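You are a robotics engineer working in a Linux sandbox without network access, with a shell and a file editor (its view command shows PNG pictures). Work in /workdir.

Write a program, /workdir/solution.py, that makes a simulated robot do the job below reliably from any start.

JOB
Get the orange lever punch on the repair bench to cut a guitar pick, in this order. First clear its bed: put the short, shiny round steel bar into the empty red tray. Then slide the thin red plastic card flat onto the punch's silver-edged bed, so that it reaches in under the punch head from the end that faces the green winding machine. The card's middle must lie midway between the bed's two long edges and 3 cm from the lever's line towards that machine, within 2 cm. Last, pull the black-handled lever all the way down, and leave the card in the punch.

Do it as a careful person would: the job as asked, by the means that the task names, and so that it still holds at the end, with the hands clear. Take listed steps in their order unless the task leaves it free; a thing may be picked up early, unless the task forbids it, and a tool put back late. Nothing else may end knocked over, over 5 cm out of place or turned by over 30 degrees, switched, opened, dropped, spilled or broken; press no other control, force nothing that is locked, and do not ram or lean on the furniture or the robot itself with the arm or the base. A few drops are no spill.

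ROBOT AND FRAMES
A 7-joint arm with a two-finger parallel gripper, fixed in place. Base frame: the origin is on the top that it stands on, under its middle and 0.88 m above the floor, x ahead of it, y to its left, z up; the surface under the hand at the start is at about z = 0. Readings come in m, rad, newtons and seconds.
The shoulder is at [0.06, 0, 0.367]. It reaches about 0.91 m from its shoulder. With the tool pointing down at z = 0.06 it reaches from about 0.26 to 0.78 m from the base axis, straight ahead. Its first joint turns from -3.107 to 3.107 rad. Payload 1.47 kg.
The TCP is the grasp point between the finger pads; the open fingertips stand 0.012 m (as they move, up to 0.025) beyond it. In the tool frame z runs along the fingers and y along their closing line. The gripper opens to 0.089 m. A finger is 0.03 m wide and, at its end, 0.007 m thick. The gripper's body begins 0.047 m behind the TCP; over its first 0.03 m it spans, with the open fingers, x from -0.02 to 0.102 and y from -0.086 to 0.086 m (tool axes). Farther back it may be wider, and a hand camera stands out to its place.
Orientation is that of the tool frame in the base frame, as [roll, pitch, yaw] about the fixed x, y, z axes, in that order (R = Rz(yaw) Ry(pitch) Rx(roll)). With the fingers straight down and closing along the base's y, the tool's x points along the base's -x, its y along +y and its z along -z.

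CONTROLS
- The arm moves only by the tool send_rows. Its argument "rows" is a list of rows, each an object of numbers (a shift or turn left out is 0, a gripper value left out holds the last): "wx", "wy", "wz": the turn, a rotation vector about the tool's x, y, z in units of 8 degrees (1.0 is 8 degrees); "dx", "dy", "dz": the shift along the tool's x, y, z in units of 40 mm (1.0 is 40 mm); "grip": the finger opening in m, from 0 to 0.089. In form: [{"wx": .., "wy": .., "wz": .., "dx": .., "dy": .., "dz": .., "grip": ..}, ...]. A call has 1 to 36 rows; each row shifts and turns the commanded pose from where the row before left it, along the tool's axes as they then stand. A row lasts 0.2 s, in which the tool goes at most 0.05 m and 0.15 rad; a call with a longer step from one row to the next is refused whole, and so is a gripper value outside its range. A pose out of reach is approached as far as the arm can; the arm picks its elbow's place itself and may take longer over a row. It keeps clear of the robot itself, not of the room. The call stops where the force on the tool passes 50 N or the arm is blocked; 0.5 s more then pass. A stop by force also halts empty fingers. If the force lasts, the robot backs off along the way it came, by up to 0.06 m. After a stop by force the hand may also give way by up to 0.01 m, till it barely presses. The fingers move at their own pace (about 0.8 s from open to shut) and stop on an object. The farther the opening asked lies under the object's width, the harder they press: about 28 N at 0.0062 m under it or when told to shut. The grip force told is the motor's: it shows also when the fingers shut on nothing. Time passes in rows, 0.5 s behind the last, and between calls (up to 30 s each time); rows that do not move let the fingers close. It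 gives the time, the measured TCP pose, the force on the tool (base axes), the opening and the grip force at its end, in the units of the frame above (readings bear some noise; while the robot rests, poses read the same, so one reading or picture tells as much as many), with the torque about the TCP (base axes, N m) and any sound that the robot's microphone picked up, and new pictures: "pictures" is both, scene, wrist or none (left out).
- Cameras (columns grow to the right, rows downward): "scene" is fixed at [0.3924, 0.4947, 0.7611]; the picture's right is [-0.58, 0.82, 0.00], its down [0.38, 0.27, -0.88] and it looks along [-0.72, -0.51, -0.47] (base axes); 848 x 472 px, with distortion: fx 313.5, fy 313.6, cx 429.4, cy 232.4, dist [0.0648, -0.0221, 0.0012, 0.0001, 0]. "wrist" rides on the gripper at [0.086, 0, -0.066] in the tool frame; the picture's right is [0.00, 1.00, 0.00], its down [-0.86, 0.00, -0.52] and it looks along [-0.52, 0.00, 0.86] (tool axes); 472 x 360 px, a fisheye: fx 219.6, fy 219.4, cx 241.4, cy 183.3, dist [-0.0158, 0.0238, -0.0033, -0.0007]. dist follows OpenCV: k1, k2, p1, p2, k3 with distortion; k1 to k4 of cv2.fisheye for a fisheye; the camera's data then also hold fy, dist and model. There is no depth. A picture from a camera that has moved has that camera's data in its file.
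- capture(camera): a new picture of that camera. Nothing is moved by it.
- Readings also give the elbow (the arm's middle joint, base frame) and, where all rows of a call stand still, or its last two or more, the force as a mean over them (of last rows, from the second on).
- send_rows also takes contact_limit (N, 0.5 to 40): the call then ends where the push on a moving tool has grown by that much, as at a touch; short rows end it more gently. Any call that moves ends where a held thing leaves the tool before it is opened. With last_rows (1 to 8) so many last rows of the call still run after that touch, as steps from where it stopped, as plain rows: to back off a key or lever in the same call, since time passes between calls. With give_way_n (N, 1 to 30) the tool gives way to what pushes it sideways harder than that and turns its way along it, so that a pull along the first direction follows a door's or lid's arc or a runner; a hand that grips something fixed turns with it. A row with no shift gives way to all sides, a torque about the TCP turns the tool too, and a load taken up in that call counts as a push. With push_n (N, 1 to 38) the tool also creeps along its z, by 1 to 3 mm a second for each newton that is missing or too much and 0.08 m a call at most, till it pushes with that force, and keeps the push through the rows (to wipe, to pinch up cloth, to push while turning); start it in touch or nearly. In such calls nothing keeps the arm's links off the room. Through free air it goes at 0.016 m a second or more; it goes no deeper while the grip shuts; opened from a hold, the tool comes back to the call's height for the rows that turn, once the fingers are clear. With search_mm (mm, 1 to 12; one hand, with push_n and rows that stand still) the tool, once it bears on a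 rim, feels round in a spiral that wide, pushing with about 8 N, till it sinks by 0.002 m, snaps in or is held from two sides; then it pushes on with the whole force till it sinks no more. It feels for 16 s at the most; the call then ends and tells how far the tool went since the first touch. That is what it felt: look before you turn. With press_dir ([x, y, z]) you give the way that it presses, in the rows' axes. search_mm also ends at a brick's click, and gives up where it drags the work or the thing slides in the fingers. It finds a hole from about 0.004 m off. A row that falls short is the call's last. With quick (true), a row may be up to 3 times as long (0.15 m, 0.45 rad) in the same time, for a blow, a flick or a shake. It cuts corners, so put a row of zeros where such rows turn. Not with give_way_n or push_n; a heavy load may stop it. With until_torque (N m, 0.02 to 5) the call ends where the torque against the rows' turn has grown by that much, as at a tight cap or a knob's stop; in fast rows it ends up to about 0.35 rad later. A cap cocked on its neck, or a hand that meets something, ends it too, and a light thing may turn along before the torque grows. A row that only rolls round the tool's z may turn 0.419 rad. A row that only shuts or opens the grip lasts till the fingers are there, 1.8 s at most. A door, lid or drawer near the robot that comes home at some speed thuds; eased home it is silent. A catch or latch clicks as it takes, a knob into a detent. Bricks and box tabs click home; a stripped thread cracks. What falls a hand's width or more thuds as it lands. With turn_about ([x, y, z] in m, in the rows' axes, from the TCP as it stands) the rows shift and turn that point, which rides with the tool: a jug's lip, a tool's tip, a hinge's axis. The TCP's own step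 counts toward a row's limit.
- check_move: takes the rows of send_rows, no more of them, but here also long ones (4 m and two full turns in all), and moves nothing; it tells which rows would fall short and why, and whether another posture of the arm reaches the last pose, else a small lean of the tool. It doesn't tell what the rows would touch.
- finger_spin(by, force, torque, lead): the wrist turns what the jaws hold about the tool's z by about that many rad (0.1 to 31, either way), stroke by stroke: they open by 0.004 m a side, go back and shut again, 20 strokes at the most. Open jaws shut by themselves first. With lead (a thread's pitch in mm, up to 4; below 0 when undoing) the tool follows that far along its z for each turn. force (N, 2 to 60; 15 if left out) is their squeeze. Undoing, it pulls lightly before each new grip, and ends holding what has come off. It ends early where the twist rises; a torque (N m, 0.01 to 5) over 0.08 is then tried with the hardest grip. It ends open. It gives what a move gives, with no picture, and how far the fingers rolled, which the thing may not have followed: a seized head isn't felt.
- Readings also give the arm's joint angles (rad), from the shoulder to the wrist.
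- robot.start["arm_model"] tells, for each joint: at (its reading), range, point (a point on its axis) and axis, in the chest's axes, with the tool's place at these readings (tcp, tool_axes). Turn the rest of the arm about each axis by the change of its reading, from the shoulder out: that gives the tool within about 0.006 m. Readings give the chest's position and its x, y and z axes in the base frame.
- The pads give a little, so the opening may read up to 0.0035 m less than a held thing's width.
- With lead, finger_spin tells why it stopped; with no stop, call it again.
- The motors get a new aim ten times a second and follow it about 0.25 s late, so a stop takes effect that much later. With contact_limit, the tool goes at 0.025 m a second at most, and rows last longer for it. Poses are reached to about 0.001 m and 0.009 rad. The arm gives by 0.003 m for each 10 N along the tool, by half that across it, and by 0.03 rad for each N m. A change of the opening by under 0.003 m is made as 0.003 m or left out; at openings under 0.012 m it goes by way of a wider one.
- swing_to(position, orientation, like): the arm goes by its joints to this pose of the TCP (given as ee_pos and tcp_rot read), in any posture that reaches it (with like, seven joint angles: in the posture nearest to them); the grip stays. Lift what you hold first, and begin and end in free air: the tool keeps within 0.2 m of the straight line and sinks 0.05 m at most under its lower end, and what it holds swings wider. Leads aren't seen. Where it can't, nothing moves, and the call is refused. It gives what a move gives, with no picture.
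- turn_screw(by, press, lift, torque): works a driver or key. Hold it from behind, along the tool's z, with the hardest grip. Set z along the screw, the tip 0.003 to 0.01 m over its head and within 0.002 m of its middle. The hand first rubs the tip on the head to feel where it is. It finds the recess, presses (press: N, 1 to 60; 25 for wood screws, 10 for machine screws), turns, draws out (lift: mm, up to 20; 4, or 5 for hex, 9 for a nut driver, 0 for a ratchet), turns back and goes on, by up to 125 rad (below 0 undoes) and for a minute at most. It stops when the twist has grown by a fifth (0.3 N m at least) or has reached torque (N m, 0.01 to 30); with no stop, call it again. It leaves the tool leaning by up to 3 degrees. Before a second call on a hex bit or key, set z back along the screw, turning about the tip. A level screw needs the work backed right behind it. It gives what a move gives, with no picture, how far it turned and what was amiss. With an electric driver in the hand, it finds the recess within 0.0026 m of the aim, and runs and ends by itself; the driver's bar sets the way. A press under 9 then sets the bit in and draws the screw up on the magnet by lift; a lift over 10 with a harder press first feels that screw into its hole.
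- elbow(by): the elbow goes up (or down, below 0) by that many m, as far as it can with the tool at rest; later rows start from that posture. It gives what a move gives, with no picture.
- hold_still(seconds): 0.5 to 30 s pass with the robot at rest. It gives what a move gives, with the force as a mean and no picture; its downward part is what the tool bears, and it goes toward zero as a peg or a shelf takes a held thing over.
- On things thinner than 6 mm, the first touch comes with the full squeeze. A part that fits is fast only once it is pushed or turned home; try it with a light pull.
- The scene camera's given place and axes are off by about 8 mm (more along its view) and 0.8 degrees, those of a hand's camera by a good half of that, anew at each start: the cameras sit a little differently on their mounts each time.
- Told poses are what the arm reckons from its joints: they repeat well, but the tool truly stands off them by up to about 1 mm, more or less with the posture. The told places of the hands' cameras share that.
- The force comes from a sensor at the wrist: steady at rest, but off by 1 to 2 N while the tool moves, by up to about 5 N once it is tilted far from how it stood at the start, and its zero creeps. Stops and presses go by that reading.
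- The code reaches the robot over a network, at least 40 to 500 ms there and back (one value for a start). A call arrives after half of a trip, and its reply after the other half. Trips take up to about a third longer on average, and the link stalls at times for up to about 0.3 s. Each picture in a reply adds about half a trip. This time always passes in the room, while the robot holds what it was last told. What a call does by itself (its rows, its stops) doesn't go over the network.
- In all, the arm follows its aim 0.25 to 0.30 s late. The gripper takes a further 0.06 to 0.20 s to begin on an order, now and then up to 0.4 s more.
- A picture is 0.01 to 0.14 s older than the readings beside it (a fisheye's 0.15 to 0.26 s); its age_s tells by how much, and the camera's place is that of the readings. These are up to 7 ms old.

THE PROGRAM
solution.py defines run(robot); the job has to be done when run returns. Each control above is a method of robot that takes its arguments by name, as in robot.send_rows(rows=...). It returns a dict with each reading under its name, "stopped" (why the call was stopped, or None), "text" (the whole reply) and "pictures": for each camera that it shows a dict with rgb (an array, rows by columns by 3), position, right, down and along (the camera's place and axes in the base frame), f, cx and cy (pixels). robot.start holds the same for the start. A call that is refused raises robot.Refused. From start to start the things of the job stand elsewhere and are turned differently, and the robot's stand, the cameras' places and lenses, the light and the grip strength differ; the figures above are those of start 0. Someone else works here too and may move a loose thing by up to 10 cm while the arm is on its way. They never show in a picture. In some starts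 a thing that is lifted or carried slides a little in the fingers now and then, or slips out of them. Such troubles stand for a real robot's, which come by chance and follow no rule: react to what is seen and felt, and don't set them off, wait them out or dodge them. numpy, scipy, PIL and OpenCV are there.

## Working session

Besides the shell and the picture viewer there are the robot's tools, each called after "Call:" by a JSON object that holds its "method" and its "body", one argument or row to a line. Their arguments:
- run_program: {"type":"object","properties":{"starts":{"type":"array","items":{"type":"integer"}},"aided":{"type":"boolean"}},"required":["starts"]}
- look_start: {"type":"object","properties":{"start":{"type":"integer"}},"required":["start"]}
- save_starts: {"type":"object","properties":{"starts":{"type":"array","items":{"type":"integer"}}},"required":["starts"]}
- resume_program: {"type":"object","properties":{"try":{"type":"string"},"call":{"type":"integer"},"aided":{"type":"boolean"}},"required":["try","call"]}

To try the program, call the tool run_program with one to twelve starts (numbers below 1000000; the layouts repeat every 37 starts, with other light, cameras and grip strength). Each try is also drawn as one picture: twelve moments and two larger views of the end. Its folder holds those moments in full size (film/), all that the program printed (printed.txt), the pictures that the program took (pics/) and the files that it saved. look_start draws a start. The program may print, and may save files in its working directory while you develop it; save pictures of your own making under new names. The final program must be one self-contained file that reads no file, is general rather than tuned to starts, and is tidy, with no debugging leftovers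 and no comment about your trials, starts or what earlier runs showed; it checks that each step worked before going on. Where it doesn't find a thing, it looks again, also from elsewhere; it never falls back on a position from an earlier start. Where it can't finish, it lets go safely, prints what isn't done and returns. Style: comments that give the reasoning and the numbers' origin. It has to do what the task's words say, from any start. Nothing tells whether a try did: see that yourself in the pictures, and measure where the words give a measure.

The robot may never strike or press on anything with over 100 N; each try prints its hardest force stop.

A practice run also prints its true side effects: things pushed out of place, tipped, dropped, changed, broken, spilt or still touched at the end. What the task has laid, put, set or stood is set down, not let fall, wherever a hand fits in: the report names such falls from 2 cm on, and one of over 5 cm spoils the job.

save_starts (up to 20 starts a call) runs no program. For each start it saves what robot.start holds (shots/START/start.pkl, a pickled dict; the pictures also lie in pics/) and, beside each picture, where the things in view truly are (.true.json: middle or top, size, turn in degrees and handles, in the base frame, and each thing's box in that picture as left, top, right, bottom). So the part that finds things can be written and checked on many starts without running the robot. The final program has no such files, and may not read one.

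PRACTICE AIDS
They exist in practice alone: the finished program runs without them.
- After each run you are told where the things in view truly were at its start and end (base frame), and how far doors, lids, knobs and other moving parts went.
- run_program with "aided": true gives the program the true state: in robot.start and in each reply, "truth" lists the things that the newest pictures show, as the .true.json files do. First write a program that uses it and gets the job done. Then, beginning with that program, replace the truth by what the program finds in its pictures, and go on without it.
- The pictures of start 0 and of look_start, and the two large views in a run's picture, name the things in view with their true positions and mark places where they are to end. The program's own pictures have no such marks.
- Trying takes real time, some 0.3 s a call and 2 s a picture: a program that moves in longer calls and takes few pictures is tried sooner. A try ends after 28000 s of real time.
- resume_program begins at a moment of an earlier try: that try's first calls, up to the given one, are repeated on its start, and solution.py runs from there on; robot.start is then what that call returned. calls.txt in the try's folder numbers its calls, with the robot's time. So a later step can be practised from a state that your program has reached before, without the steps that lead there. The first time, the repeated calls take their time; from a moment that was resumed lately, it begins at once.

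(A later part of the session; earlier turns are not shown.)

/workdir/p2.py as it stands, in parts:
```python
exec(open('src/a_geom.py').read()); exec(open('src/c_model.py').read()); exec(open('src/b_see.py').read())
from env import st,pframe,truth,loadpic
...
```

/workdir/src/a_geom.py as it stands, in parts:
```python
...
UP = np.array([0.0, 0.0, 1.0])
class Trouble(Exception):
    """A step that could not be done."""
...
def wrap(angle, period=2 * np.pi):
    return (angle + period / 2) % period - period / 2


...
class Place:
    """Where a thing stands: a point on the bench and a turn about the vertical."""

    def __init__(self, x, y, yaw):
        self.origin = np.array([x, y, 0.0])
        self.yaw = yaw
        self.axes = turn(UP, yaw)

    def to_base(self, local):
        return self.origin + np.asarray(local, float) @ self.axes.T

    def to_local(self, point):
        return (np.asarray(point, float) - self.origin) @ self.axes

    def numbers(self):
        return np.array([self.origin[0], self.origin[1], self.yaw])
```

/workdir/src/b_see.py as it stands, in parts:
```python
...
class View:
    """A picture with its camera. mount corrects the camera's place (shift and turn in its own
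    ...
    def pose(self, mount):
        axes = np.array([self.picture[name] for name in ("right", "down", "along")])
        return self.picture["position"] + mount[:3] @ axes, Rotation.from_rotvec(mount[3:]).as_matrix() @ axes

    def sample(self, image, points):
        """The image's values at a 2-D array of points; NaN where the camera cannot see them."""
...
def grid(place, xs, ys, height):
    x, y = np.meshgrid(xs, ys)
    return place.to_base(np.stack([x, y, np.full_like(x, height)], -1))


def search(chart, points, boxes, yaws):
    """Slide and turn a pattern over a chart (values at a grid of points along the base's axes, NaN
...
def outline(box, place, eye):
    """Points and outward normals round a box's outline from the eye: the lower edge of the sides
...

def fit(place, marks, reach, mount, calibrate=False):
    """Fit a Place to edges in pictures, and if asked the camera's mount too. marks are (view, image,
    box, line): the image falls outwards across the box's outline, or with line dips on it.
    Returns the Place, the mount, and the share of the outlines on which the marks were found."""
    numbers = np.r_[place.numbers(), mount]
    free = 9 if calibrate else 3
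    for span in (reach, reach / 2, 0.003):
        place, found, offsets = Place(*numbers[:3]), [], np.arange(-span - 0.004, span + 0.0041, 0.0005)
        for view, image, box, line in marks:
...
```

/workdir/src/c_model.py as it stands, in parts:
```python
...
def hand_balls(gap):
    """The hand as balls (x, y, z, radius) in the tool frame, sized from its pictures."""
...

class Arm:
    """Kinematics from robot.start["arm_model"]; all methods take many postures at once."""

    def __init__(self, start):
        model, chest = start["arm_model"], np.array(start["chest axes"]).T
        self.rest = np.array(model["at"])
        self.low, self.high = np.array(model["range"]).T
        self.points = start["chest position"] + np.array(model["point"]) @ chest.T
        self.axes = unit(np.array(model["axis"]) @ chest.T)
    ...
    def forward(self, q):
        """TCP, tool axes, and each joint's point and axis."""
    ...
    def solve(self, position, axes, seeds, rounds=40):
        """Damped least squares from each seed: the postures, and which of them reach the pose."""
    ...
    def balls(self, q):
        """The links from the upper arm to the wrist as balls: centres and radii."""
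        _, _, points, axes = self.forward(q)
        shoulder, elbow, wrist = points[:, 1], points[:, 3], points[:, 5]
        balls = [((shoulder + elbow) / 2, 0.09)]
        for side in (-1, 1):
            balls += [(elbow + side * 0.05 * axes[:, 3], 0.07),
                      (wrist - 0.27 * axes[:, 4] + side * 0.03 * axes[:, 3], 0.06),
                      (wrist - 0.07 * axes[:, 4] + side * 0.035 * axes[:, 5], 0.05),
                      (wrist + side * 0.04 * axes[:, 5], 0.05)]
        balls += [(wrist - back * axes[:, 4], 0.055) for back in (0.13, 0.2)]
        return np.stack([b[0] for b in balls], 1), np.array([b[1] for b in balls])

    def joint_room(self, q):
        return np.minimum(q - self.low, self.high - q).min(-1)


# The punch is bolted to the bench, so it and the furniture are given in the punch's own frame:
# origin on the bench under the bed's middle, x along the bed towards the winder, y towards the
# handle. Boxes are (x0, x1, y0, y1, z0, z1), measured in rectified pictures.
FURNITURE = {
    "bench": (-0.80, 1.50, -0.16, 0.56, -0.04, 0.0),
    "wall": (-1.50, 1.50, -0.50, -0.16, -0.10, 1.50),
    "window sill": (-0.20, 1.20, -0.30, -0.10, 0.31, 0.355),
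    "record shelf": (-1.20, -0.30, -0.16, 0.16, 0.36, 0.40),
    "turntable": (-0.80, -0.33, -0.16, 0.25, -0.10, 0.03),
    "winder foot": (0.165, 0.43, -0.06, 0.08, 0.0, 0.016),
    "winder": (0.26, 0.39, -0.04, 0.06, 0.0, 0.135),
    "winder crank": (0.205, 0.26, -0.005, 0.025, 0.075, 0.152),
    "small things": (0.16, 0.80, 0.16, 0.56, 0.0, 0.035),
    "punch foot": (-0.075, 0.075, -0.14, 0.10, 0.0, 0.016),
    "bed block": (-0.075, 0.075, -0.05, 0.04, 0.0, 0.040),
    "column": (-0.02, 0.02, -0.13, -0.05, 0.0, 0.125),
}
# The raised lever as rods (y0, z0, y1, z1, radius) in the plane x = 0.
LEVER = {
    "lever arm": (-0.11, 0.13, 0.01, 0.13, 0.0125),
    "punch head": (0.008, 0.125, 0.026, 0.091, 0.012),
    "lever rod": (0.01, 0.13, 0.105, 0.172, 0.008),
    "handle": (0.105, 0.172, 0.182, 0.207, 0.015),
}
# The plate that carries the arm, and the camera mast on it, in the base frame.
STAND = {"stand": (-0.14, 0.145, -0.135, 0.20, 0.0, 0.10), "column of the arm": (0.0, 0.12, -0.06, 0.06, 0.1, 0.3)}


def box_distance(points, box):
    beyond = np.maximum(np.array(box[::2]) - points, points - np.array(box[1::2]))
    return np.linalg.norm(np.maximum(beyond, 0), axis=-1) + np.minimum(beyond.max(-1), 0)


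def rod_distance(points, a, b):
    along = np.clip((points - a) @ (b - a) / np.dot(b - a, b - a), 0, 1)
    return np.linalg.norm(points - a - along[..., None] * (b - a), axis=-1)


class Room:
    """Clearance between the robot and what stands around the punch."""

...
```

```bash
cd /workdir && python3 - <<'E'
s=open('src/c_model.py').read()
s=s[:s.index("# The punch is bolted")]+'''# The punch is bolted to the bench, so it and the furniture are given in the punch's own frame:
# origin on the bench under the bed's middle, x along the bed towards the winder, y towards the
# handle. Boxes are (x0, x1, y0, y1, z0, z1), measured in rectified pictures.
BENCH = (-0.33, 1.50, -0.16, 0.56, -0.04, 0.0)
FOOT = (-0.075, 0.075, -0.14, 0.10, 0.0, 0.010)
BLOCK = (-0.075, 0.075, -0.05, 0.04, 0.0, 0.040)
RIM = (-0.074, 0.074, -0.032, 0.032, 0.043, 0.043)   # the middle of the silver edge's top
WINDER = (0.165, 0.43, -0.06, 0.08, 0.0, 0.016)
FURNITURE = {
    "bench": BENCH, "foot": FOOT, "bed": BLOCK, "winder foot": WINDER,
    "column": (-0.02, 0.02, -0.13, -0.05, 0.0, 0.125),
    "winder": (0.26, 0.39, -0.04, 0.06, 0.0, 0.135),
    "crank": (0.205, 0.26, -0.005, 0.025, 0.075, 0.152),
    "wall": (-1.50, 1.50, -0.50, -0.16, -0.10, 1.50),
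    "window sill": (-0.20, 1.20, -0.30, -0.10, 0.31, 0.355),
    "record shelf": (-1.20, -0.30, -0.16, 0.16, 0.36, 0.40),
    "turntable": (-0.80, -0.33, -0.16, 0.30, -0.10, 0.03),
    "odds and ends": BENCH[:5] + (0.030,),   # small things lie about: long moves pass over them all
}
# The raised lever as rods (y0, z0, y1, z1, radius) in the plane x = 0.
LEVER = {
    "lever arm": (-0.11, 0.13, 0.01, 0.13, 0.0125),
    "punch head": (0.008, 0.125, 0.026, 0.091, 0.012),
    "lever rod": (0.01, 0.13, 0.105, 0.172, 0.008),
    "handle": (0.105, 0.172, 0.182, 0.207, 0.015),
}
PIVOT = np.array([0.0, -0.09, 0.13])
STROKE = np.radians(27)
STAND = (-0.14, 0.145, -0.135, 0.20, 0.0, 0.10)   # the plate that carries the arm, in the base frame
# The loose things about their own middles, lying on z = 0.
BAR = (-0.035, 0.035, -0.011, 0.011, 0.0, 0.020)
TRAY = (-0.065, 0.065, -0.05, 0.05, 0.0, 0.030)
CARD = (-0.043, 0.043, -0.0275, 0.0275, 0.0, 0.001)
TIN = (-0.033, 0.033, -0.033, 0.033, 0.0, 0.021)
TRAY_WALL = 0.004   # its floor is as thick


def box_distance(points, box):
    beyond = np.maximum(np.array(box[::2]) - points, points - np.array(box[1::2]))
    return np.linalg.norm(np.maximum(beyond, 0), axis=-1) + np.minimum(beyond.max(-1), 0)


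def rod_distance(points, a, b):
    along = np.clip((points - a) @ (b - a) / np.dot(b - a, b - a), 0, 1)
    return np.linalg.norm(points - a - along[..., None] * (b - a), axis=-1)


def inset(points, box):
    """How far inside the box's outline the points lie, seen from above."""
    return -box_distance(np.asarray(points)[..., :2], box[:4])


def corners(box):
    return np.array([(x, y, box[4]) for x in box[:2] for y in box[2:4]])


class Room:
    """What stands around the punch, and how far balls (x, y, z, radius) are from it."""

    def __init__(self, punch):
        self.punch, self.tray, self.tin = punch, None, None

    def gaps(self, balls):
        """For each obstacle, the least gap to any of the balls."""
        centres = balls[..., :3]
        local = self.punch.to_local(centres)
        gaps = {name: box_distance(local, box) for name, box in FURNITURE.items()}
        for name, (y0, z0, y1, z1, radius) in LEVER.items():
            gaps[name] = rod_distance(local, np.array([0, y0, z0]), np.array([0, y1, z1])) - radius
        gaps["stand"] = box_distance(centres, STAND)
        if self.tin:
            gaps["tin"] = box_distance(self.tin.to_local(centres), TIN)
        if self.tray:
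            inside = self.tray.to_local(centres)
            gaps["tray"] = np.hypot(np.maximum(np.abs(inset(inside, TRAY) - TRAY_WALL / 2) - TRAY_WALL / 2, 0),
                                    np.maximum(inside[..., 2] - TRAY[5], 0))
        return {name: (gap - balls[..., 3]).min(-1) for name, gap in gaps.items()}

    def floor(self, point):
        """The height of what a thing at this point lies on."""
        if self.tray and inset(self.tray.to_local(point), TRAY) > 0:
            return TRAY_WALL
        local = self.punch.to_local(point)
        return next((box[5] for box in (BLOCK, FOOT, WINDER) if inset(local, box) > 0), 0.0)

    def lever_balls(self):
        balls = []
        for y0, z0, y1, z1, radius in LEVER.values():
            line = np.linspace([0, y0, z0], [0, y1, z1], int(np.hypot(y1 - y0, z1 - z0) / radius) + 2)
            balls += [(*point, radius) for point in self.punch.to_base(line)]
        return np.array(balls)
'''
s=s.replace('''        """The links from the upper arm to the wrist as balls: centres and radii."""''','''        """The links from the upper arm to the wrist as balls (x, y, z, radius)."""''')
s=s.replace('''        return np.stack([b[0] for b in balls], 1), np.array([b[1] for b in balls])''','''        return np.stack([np.c_[centre, np.full(len(centre), radius)] for centre, radius in balls], 1)''')
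s=s.replace('''class Arm:''','''def carried(balls, tcp, axes):
    """Balls of the tool frame in the base frame, for one pose or many."""
    centres = np.asarray(tcp)[..., None, :] + balls[:, :3] @ np.swapaxes(axes, -1, -2)
    return np.concatenate([centres, np.broadcast_to(balls[:, 3:], centres[..., :1].shape)], -1)


class Arm:''')
open('src/c_model.py','w').write(s)

s=open('src/a_geom.py').read()
s=s.replace('''    """Where a thing stands: a point on the bench and a turn about the vertical."""

    def __init__(self, x, y, yaw):
        self.origin = np.array([x, y, 0.0])''','''    """Where a thing lies: the point under its middle, and its turn about the vertical."""

    def __init__(self, x, y, yaw, floor=0.0):
        self.origin = np.array([x, y, floor])''')
s=s.replace('''
    def numbers(self):
        return np.array([self.origin[0], self.origin[1], self.yaw])
''','''
    def near(self, other, shift, angle):
        """Whether two oblong things lie alike."""
        return np.linalg.norm(self.origin - other.origin) < shift and abs(wrap(self.yaw - other.yaw, np.pi)) < angle
''')
open('src/a_geom.py','w').write(s)

s=open('src/b_see.py').read()
s=s[:s.index("def fit(")]+'''def fit(start, marks, reach, mount, calibrate=False):
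    """Fit a Place to edges in pictures, and if asked the camera's mount too. marks are (view, image,
    box, line): the image falls outwards across the box's outline, or with line dips on it.
    Returns the Place, the mount, and the share of the outlines on which the marks were found."""
    numbers = np.r_[start.origin[:2], start.yaw, mount]
    free, floor = 9 if calibrate else 3, start.origin[2]
    # Unseen edges leave things as they were told; the mount is told to about 4 mm and 0.5 degrees.
    told, doubt = np.r_[numbers[:3], np.zeros(6)], np.r_[reach, reach, 0.2, np.repeat([0.004, 0.009], 3)]
    for span in (reach, reach / 2, 0.003):
        # Along each normal, in steps of 0.5 mm: a step is taken over 3 mm, a line against 4 mm each side.
        place, found, offsets = Place(*numbers[:3], floor), [], np.arange(-span - 0.004, span + 0.0041, 0.0005)
        for view, image, box, line in marks:
            view.centre, view.axes = view.pose(numbers[3:])
            points, normals = outline(box, place, view.centre)
            across = view.sample(image, place.to_base(points[:, None] + offsets[:, None] * normals[:, None]))
            strength = np.nan_to_num((across[:, :-16] + across[:, 16:]) / 2 - across[:, 8:-8] if line
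                                     else across[:, 5:-11] - across[:, 11:-5])
            seen = strength.max(1) > 0.1
            spots = place.to_base(points + offsets[8 + strength.argmax(1), None] * normals)
            found.append((view, (spots[seen] - view.centre) @ view.axes.T, points[seen], normals[seen], len(seen)))

        def misses(guess):
            guess, result = np.r_[guess, numbers[free:]], []
            for view, rays, points, normals, _ in found:
                centre, axes = view.pose(guess[3:])
                rays = rays @ axes
                spots = centre + rays * ((floor + points[:, 2] - centre[2]) / rays[:, 2])[:, None]
                result.append(((Place(*guess[:3]).to_local(spots) - points) * normals).sum(1))
            return np.concatenate(result + [0.0005 * (guess - told) / doubt])

        numbers[:free] = least_squares(misses, numbers[:free], loss="cauchy", f_scale=span / 5, x_scale=0.01).x
    share = (np.abs(misses(numbers[:free])[:-9]) < 0.0015).sum() / sum(entry[-1] for entry in found)
    return Place(*numbers[:3], floor), numbers[3:], share


def soft(values, low, high):
    """-0.5 at low, 0.5 at high: no evidence is 0, and a perfect match scores 1."""
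    return np.clip((values - low) / (high - low), 0, 1) - 0.5


def find_punch(views):
    """Roughly where the punch stands, and how surely: an orange oblong with the winder's green one beside it."""
    points = grid(Place(0, 0, 0), np.arange(-0.5, 1.1, 0.008), np.arange(-1.0, 1.0, 0.008), 0.02)
    chart = 0
    for view in views:
        warmth, redness = view.sample(view.warmth, points), view.sample(view.redness, points)
        warmth -= np.nanpercentile(warmth, 70)   # most of what is seen is wood, and the rest colder
        chart += np.nan_to_num(np.clip(warmth, 0, 0.4) * (redness < 0.4) - np.clip(-0.2 - redness, 0, 0.3))
    return search(chart, points, [(1, FOOT), (-1, WINDER)], np.radians(np.arange(0, 360, 3)))


class Eyes:
    """Takes pictures with the hand's camera and finds the loose things in them."""

    def __init__(self, hand):
        self.hand, self.mount, self.cast = hand, np.zeros(6), np.zeros(3)

    def view(self):
        hand = self.hand
        picture = hand.robot.capture(camera="wrist")["pictures"]["wrist"]
        hidden = np.vstack([carried(hand.balls(), hand.tcp, hand.axes), hand.room.lever_balls()])
        return View(picture, self.mount, self.cast, hidden + [0, 0, 0, 0.002])

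    def balance(self, view):
        """Take the colour cast from the bench in front of the punch, which is to read (150, 112, 72)."""
        points = grid(self.hand.room.punch, np.arange(-0.2, 0.3, 0.01), np.arange(0.11, 0.45, 0.01), 0)
        wood = np.nanmedian(view.sample(view.colour, points).reshape(-1, 3), 0)
        self.cast = self.cast + wood - np.log(np.array([150.0, 112.0, 72.0]) + 8)

    def locate(self, view, image, box, floors, near, reach, least, blank=None):
        """The Place of a box that lies on one of these floors within reach of a point, or None."""
        steps, best = np.arange(-reach, reach, 0.002 if reach < 0.2 else 0.003), (least, None)
        for floor in floors:
            points = grid(Place(*near[:2], 0), steps, steps, floor + (box[4] + box[5]) / 2)
            chart = view.sample(image, points)
            if blank:
                chart[inset(blank.to_local(points), TRAY) > -0.01] = np.nan
            place, score = search(chart, points, [(1, box)], np.radians(np.arange(0, 180, 6)))
            place.origin[2] = floor
            place, _, share = fit(place, [(view, image, box, False)], 0.008, self.mount)
            LOG(self.hand, 'see', place, box, score, share)
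            if score > least and score + 0.2 * share > best[0]:
                best = score + 0.2 * share, place
        return best[1]

    def tray(self, view, near, reach):
        return self.locate(view, soft(view.redness, 0.1, 0.5), TRAY, [0.0], near, reach, 0.6)

    def card(self, view, near, reach):
        room = self.hand.room
        return self.locate(view, soft(view.redness, 0.1, 0.5), CARD, {0.0, TIN[5], room.floor(near)},
                           near, reach, 0.6, blank=room.tray)

    def bar(self, view, near, reach):
        """Steel is colder than wood and paint, and not green or blue. The bar's flanks mirror what
        it lies on, so it shows as a strip near its top, which is read at the height of its floor."""
        steel = np.where(view.redness > -0.4, soft(-view.warmth, -0.9, -0.2), -0.5)
        floor, bar = self.hand.room.floor(near), None
        for _ in range(2):
            bar = self.locate(view, steel, (-0.034, 0.034, -0.01, 0.01, 0.015, 0.015), [floor], near, reach, 0.55)
            if bar is None or self.hand.room.floor(bar.origin) == floor:
                break
            floor = self.hand.room.floor(bar.origin)
        return bar
'''
open('src/b_see.py','w').write(s)
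E
cat > src/d_motion.py <<'E'


# ---------------------------------------------------------------- moving

def between(poses, count):
    """Poses (tcp, axes, ...) joined by straight moves, count to a move: arrays of TCPs and of axes."""
    tcps, axes = [poses[0][0]], [poses[0][1]]
    for (here, here_axes, *_), (there, there_axes, *_) in zip(poses, poses[1:]):
        spin = Rotation.from_matrix(here_axes.T @ there_axes).as_rotvec()
        for share in np.arange(1, count + 1) / count:
            tcps.append(here + share * (there - here))
            axes.append(here_axes @ Rotation.from_rotvec(share * spin).as_matrix())
    return np.array(tcps), np.array(axes)


class Hand:
    """Moves the arm: short straight moves by rows, long ones by checked paths of the joints."""

    def __init__(self, robot):
        self.robot, self.now = robot, robot.start
        self.arm, self.room = Arm(robot.start), None
        self.aim = self.tcp, self.axes   # the commanded pose, from which rows start
        self.opening = self.gap
        self.load = np.zeros((0, 4))     # balls of the held thing, in the tool frame
        self.random = np.random.default_rng(0)

    tcp = property(lambda self: np.array(self.now["ee_pos"]))
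    axes = property(lambda self: Rotation.from_euler("xyz", self.now["tcp_rot"]).as_matrix())
    joints = property(lambda self: np.array(self.now["joint angles"]))
    force = property(lambda self: np.array(self.now["ft_force"]))
    gap = property(lambda self: self.now["finger_gap"])

    @property
    def holding(self):
        """Shut fingers read 0 when empty and 1.2 mm on the card."""
        return self.opening == 0 and self.gap > 0.0005

    def take(self, reply, touch=False):
        """Note a move's reply. Returns whether it ended at a touch; any other stop is trouble."""
        self.now = reply
        LOG(self, 'move')
        if reply["stopped"]:
            self.aim = self.tcp, self.axes
            if not (touch and "as much as was asked" in reply["stopped"]):
                raise Trouble(reply["stopped"])
        return bool(reply["stopped"])

    def follow(self, poses, speed=0.12, **options):
        """Go through poses (tcp, axes[, opening]) at that speed in m/s. Returns whether it ended at a touch."""
        rows, (here, axes) = [], self.aim
        for target, target_axes, *opening in poses:
            spin = Rotation.from_matrix(axes.T @ target_axes).as_rotvec()
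            # A row lasts 0.2 s; a radian of turn counts as 0.3 m, the length of the hand.
            count = int(max(np.linalg.norm(target - here), 0.3 * np.linalg.norm(spin)) / (0.2 * speed)) + 1
            self.opening = opening[0] if opening else self.opening
            for _ in range(count):
                shift = axes.T @ (target - here) / count
                values = [*(shift / 0.04), *(spin / count / np.radians(8)), self.opening]
                rows.append(dict(zip(("dx", "dy", "dz", "wx", "wy", "wz", "grip"), map(float, values))))
                axes = axes @ Rotation.from_rotvec(spin / count).as_matrix()
            here = target
        self.aim = here, axes
        for first in range(0, len(rows), 36):
            if self.take(self.robot.send_rows(rows=rows[first:first + 36], **options), "contact_limit" in options):
                return True
        if "push_n" in options:
            self.aim = self.tcp, self.axes
        return False

    def shift(self, by, speed=0.12, **options):
        return self.follow([(self.aim[0] + by, self.aim[1])], speed, **options)

    def grip(self, opening):
        if opening != self.opening or opening == 0:
            self.opening = opening
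            self.take(self.robot.send_rows(rows=[{"grip": float(opening)}]))

    def balls(self, opening=None):
        return np.vstack([hand_balls(self.gap if opening is None else opening), self.load])

    def leeway(self, poses, balls, skip=()):
        """The least gap between the room and these balls of the tool on straight moves through the poses."""
        gaps = self.room.gaps(carried(balls, *between(poses, 4)))
        gaps["crank"] = gaps["crank"] - 0.008   # it turns at the lightest touch
        return min(gap.min() for name, gap in gaps.items() if name not in skip and name != "odds and ends")

    def gaps(self, q, hand=True):
        """The gap to each obstacle (rows) in each posture (columns)."""
        balls = self.arm.balls(q)
        if hand:
            balls = np.concatenate([balls, carried(self.balls(), *self.arm.forward(q)[:2])], 1)
        return np.array(list(self.room.gaps(balls).values()))

    def posture(self, poses, count=32):
        """The posture for the first pose from which the others follow best, and its cost (inf if none).
        Elbow-up seeds facing the pose keep the arm in one family of postures through the job."""
        target = poses[0][0] - self.arm.points[0]
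        q = self.random.uniform([-1.0, -0.2, -1.2, 1.6, -1.2, 0.9, -2.8], [1.0, 1.1, 1.2, 2.5, 1.2, 1.8, 2.8],
                                (count, 7))
        q[:, 0] += np.arctan2(target[1], target[0]) - 0.5 * q[:, 2]
        q[0] = self.joints
        first, cost = None, np.zeros(count)
        for target, axes, *_ in poses:
            q, reached = self.arm.solve(target, axes, q)
            first = q if first is None else first
            gap, room = self.gaps(q, hand=False).min(0), self.arm.joint_room(q)
            strain = 60 * np.maximum(0, 0.05 - gap) + 8 * np.maximum(0, 0.45 - room) + 0.4 * q[:, 2] ** 2
            cost = np.maximum(cost, np.where(reached & (gap > 0.01) & (room > 0.12), strain, np.inf))
        cost = cost + 0.15 * np.linalg.norm(first - self.joints, axis=1)
        return first[np.argmin(cost)], cost.min()

    def choose(self, plans, what):
        """Of plans (cost, poses, ...), the one that is cheapest with its posture's cost added."""
        best, tried = (np.inf, None), 0
        for plan in sorted(plans, key=lambda plan: plan[0]):
            if plan[0] > best[0] or tried >= (12 if best[1] else 60):
                break
            cost, tried = plan[0] + self.posture(plan[1])[1], tried + 1
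            best = min(best, (cost, plan), key=lambda pair: pair[0])
        if best[1] is None:
            raise Trouble(f"no room to {what}")
        LOG(self, 'choose', what, len(plans), best[0], best[1][0])
        return best[1][1:]

    def route(self, goal):
        """Corners of a path of the joints to the goal that keeps clear of the room."""
        start = self.joints
        ends = self.gaps(np.array([start, goal])) - 0.002

        def wanted(q):
            """35 mm from everything, but near the ends little more than the ends themselves have."""
            return np.minimum(0.035, np.minimum(ends[:, :1] + 0.04 * np.abs(q - start)[:, :6].max(1),
                                                ends[:, 1:] + 0.04 * np.abs(q - goal)[:, :6].max(1)))

        def clear(a, b):
            q = np.linspace(a, b, int(np.abs(b - a).max() / 0.04) + 2)
            return (self.gaps(q) >= wanted(q)).all()

        if clear(start, goal):
            return [goal]
        # A roadmap of postures that hold the hand above or beside the direct way, turned much as on
        # it, and of some close to the ends, which may lie in narrow places. Edges are checked only
        # when a shortest path wants them.
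        for spread in (0.04, 0.08, 0.12, 0.12):
            share = np.r_[np.tile([0.0, 1.0], 30), np.clip(self.random.uniform(-0.3, 1.3, 300), 0, 1)]
            scale = np.r_[np.full(60, 0.35), np.ones(300)][:, None]
            nodes = start + share[:, None] * (goal - start)
            tcp, axes, _, _ = self.arm.forward(nodes)
            tcp += scale * (self.random.normal(0, spread, tcp.shape) + self.random.uniform(0, 0.25, (360, 1)) * UP)
            axes = Rotation.from_rotvec(scale * self.random.normal(0, 3 * spread - 0.1, tcp.shape)).as_matrix() @ axes
            nodes, _ = self.arm.solve(tcp, axes, nodes, rounds=8)
            nodes = nodes[(self.arm.joint_room(nodes) > 0.1) & (self.gaps(nodes) > wanted(nodes) + 0.003).all(0)]
            nodes = np.vstack([start, goal, nodes[:160]])
            length = np.linalg.norm((nodes[:, None] - nodes) * [1, 1, 1, 1, 0.7, 0.7, 0.4], axis=2) ** 1.2 + 0.15
            checked = set()
            while len(checked) < 600:
                _, before = dijkstra(length, indices=0, return_predecessors=True)
                path = [1]
                while before[path[0]] >= 0:
                    path.insert(0, before[path[0]])
                if path[0] != 0:
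                    break
                for a, b in zip(path, path[1:]):
                    if (a, b) not in checked:
                        checked.add((a, b))
                        if not clear(nodes[a], nodes[b]):
                            length[a, b] = length[b, a] = 0
                            break
                else:
                    return list(nodes[path[1:]])
        raise Trouble("no clear way for the arm")

    def travel(self, poses):
        """Go to the first pose, in a posture that suits the poses after it."""
        goal, cost = self.posture(poses)
        if not np.isfinite(cost):
            raise Trouble("a pose is out of reach")
        for corner in self.route(goal):
            # Short swings, so that the arm's own path is the one that was checked.
            for q in np.linspace(self.joints, corner, int(np.abs(corner - self.joints)[:6].max() / 0.7) + 2)[1:]:
                tcps, axes, _, _ = self.arm.forward(np.linspace(self.joints, q, 7)[1:])
                try:
                    reply = self.robot.swing_to(position=tcps[-1].tolist(), like=q.tolist(),
                                                orientation=Rotation.from_matrix(axes[-1]).as_euler("xyz").tolist())
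                except self.robot.Refused:   # rows take the tool the same way, and pick the elbow's place themselves
                    LOG(self, 'refused', q)
                    self.follow(list(zip(tcps, axes)))
                else:
                    self.aim = tcps[-1], axes[-1]
                    self.take(reply)
E
cat > src/log.py <<'E'


import sys, time
_LOGF = open('log.txt', 'w')
def LOG(hand, what, *a):
    n = hand.now; P = hand.room.punch if hand.room else Place(0, 0, 0)
    s = f"[{n['clock']:6.1f}] {what:6s}"
    if what == 'move':
        s += f" {np.round(P.to_local(hand.tcp), 4)} z{np.round(hand.axes[:, 2] @ P.axes, 2)} err {np.round((hand.tcp - hand.aim[0]) @ P.axes * 1000, 1)}"
        s += f" F {np.round(hand.force @ P.axes, 1)} gap {n['finger_gap']} q {np.round(hand.joints, 2)}"
        if n['stopped']: s += f" STOP {n['stopped'][:80]}"
        extra = [l for l in n['text'].split('\n') if l != n['stopped'] and l.split(':')[0] not in ('clock','ee_pos','tcp_rot','ft_force','ft_torque','finger_gap','grasp_force','joint angles','elbow','chest position','chest axes','mean force',"joints allow a turn about the tool's z of")]
        s += ' ' + ' '.join(extra)[:150]
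    elif what == 'see':
        s += f" {a[1][1]} at {np.round(P.to_local(a[0].origin), 4)} yaw {np.degrees(wrap(a[0].yaw - P.yaw, np.pi)):.1f} score {a[2]:.2f} share {a[3]:.2f}"
    else:
        s += ' ' + ' '.join(str(np.round(x, 4)) if not isinstance(x, str) else x for x in a)
    _LOGF.write(s + '\n'); _LOGF.flush()
E
cat > mk.sh <<'E'
#!/bin/sh
cd /workdir; cat src/a_geom.py src/c_model.py src/log.py src/d_motion.py src/b_see.py src/e_job.py "$@" > solution.py
E
sed -i '1s/^/\n\n/' src/b_see.py; head -5 src/b_see.py; head -3 src/c_model.py
```

```text
# ---------------------------------------------------------------- seeing

class View:

# ---------------------------------------------------------------- the robot's shape and the room's
```

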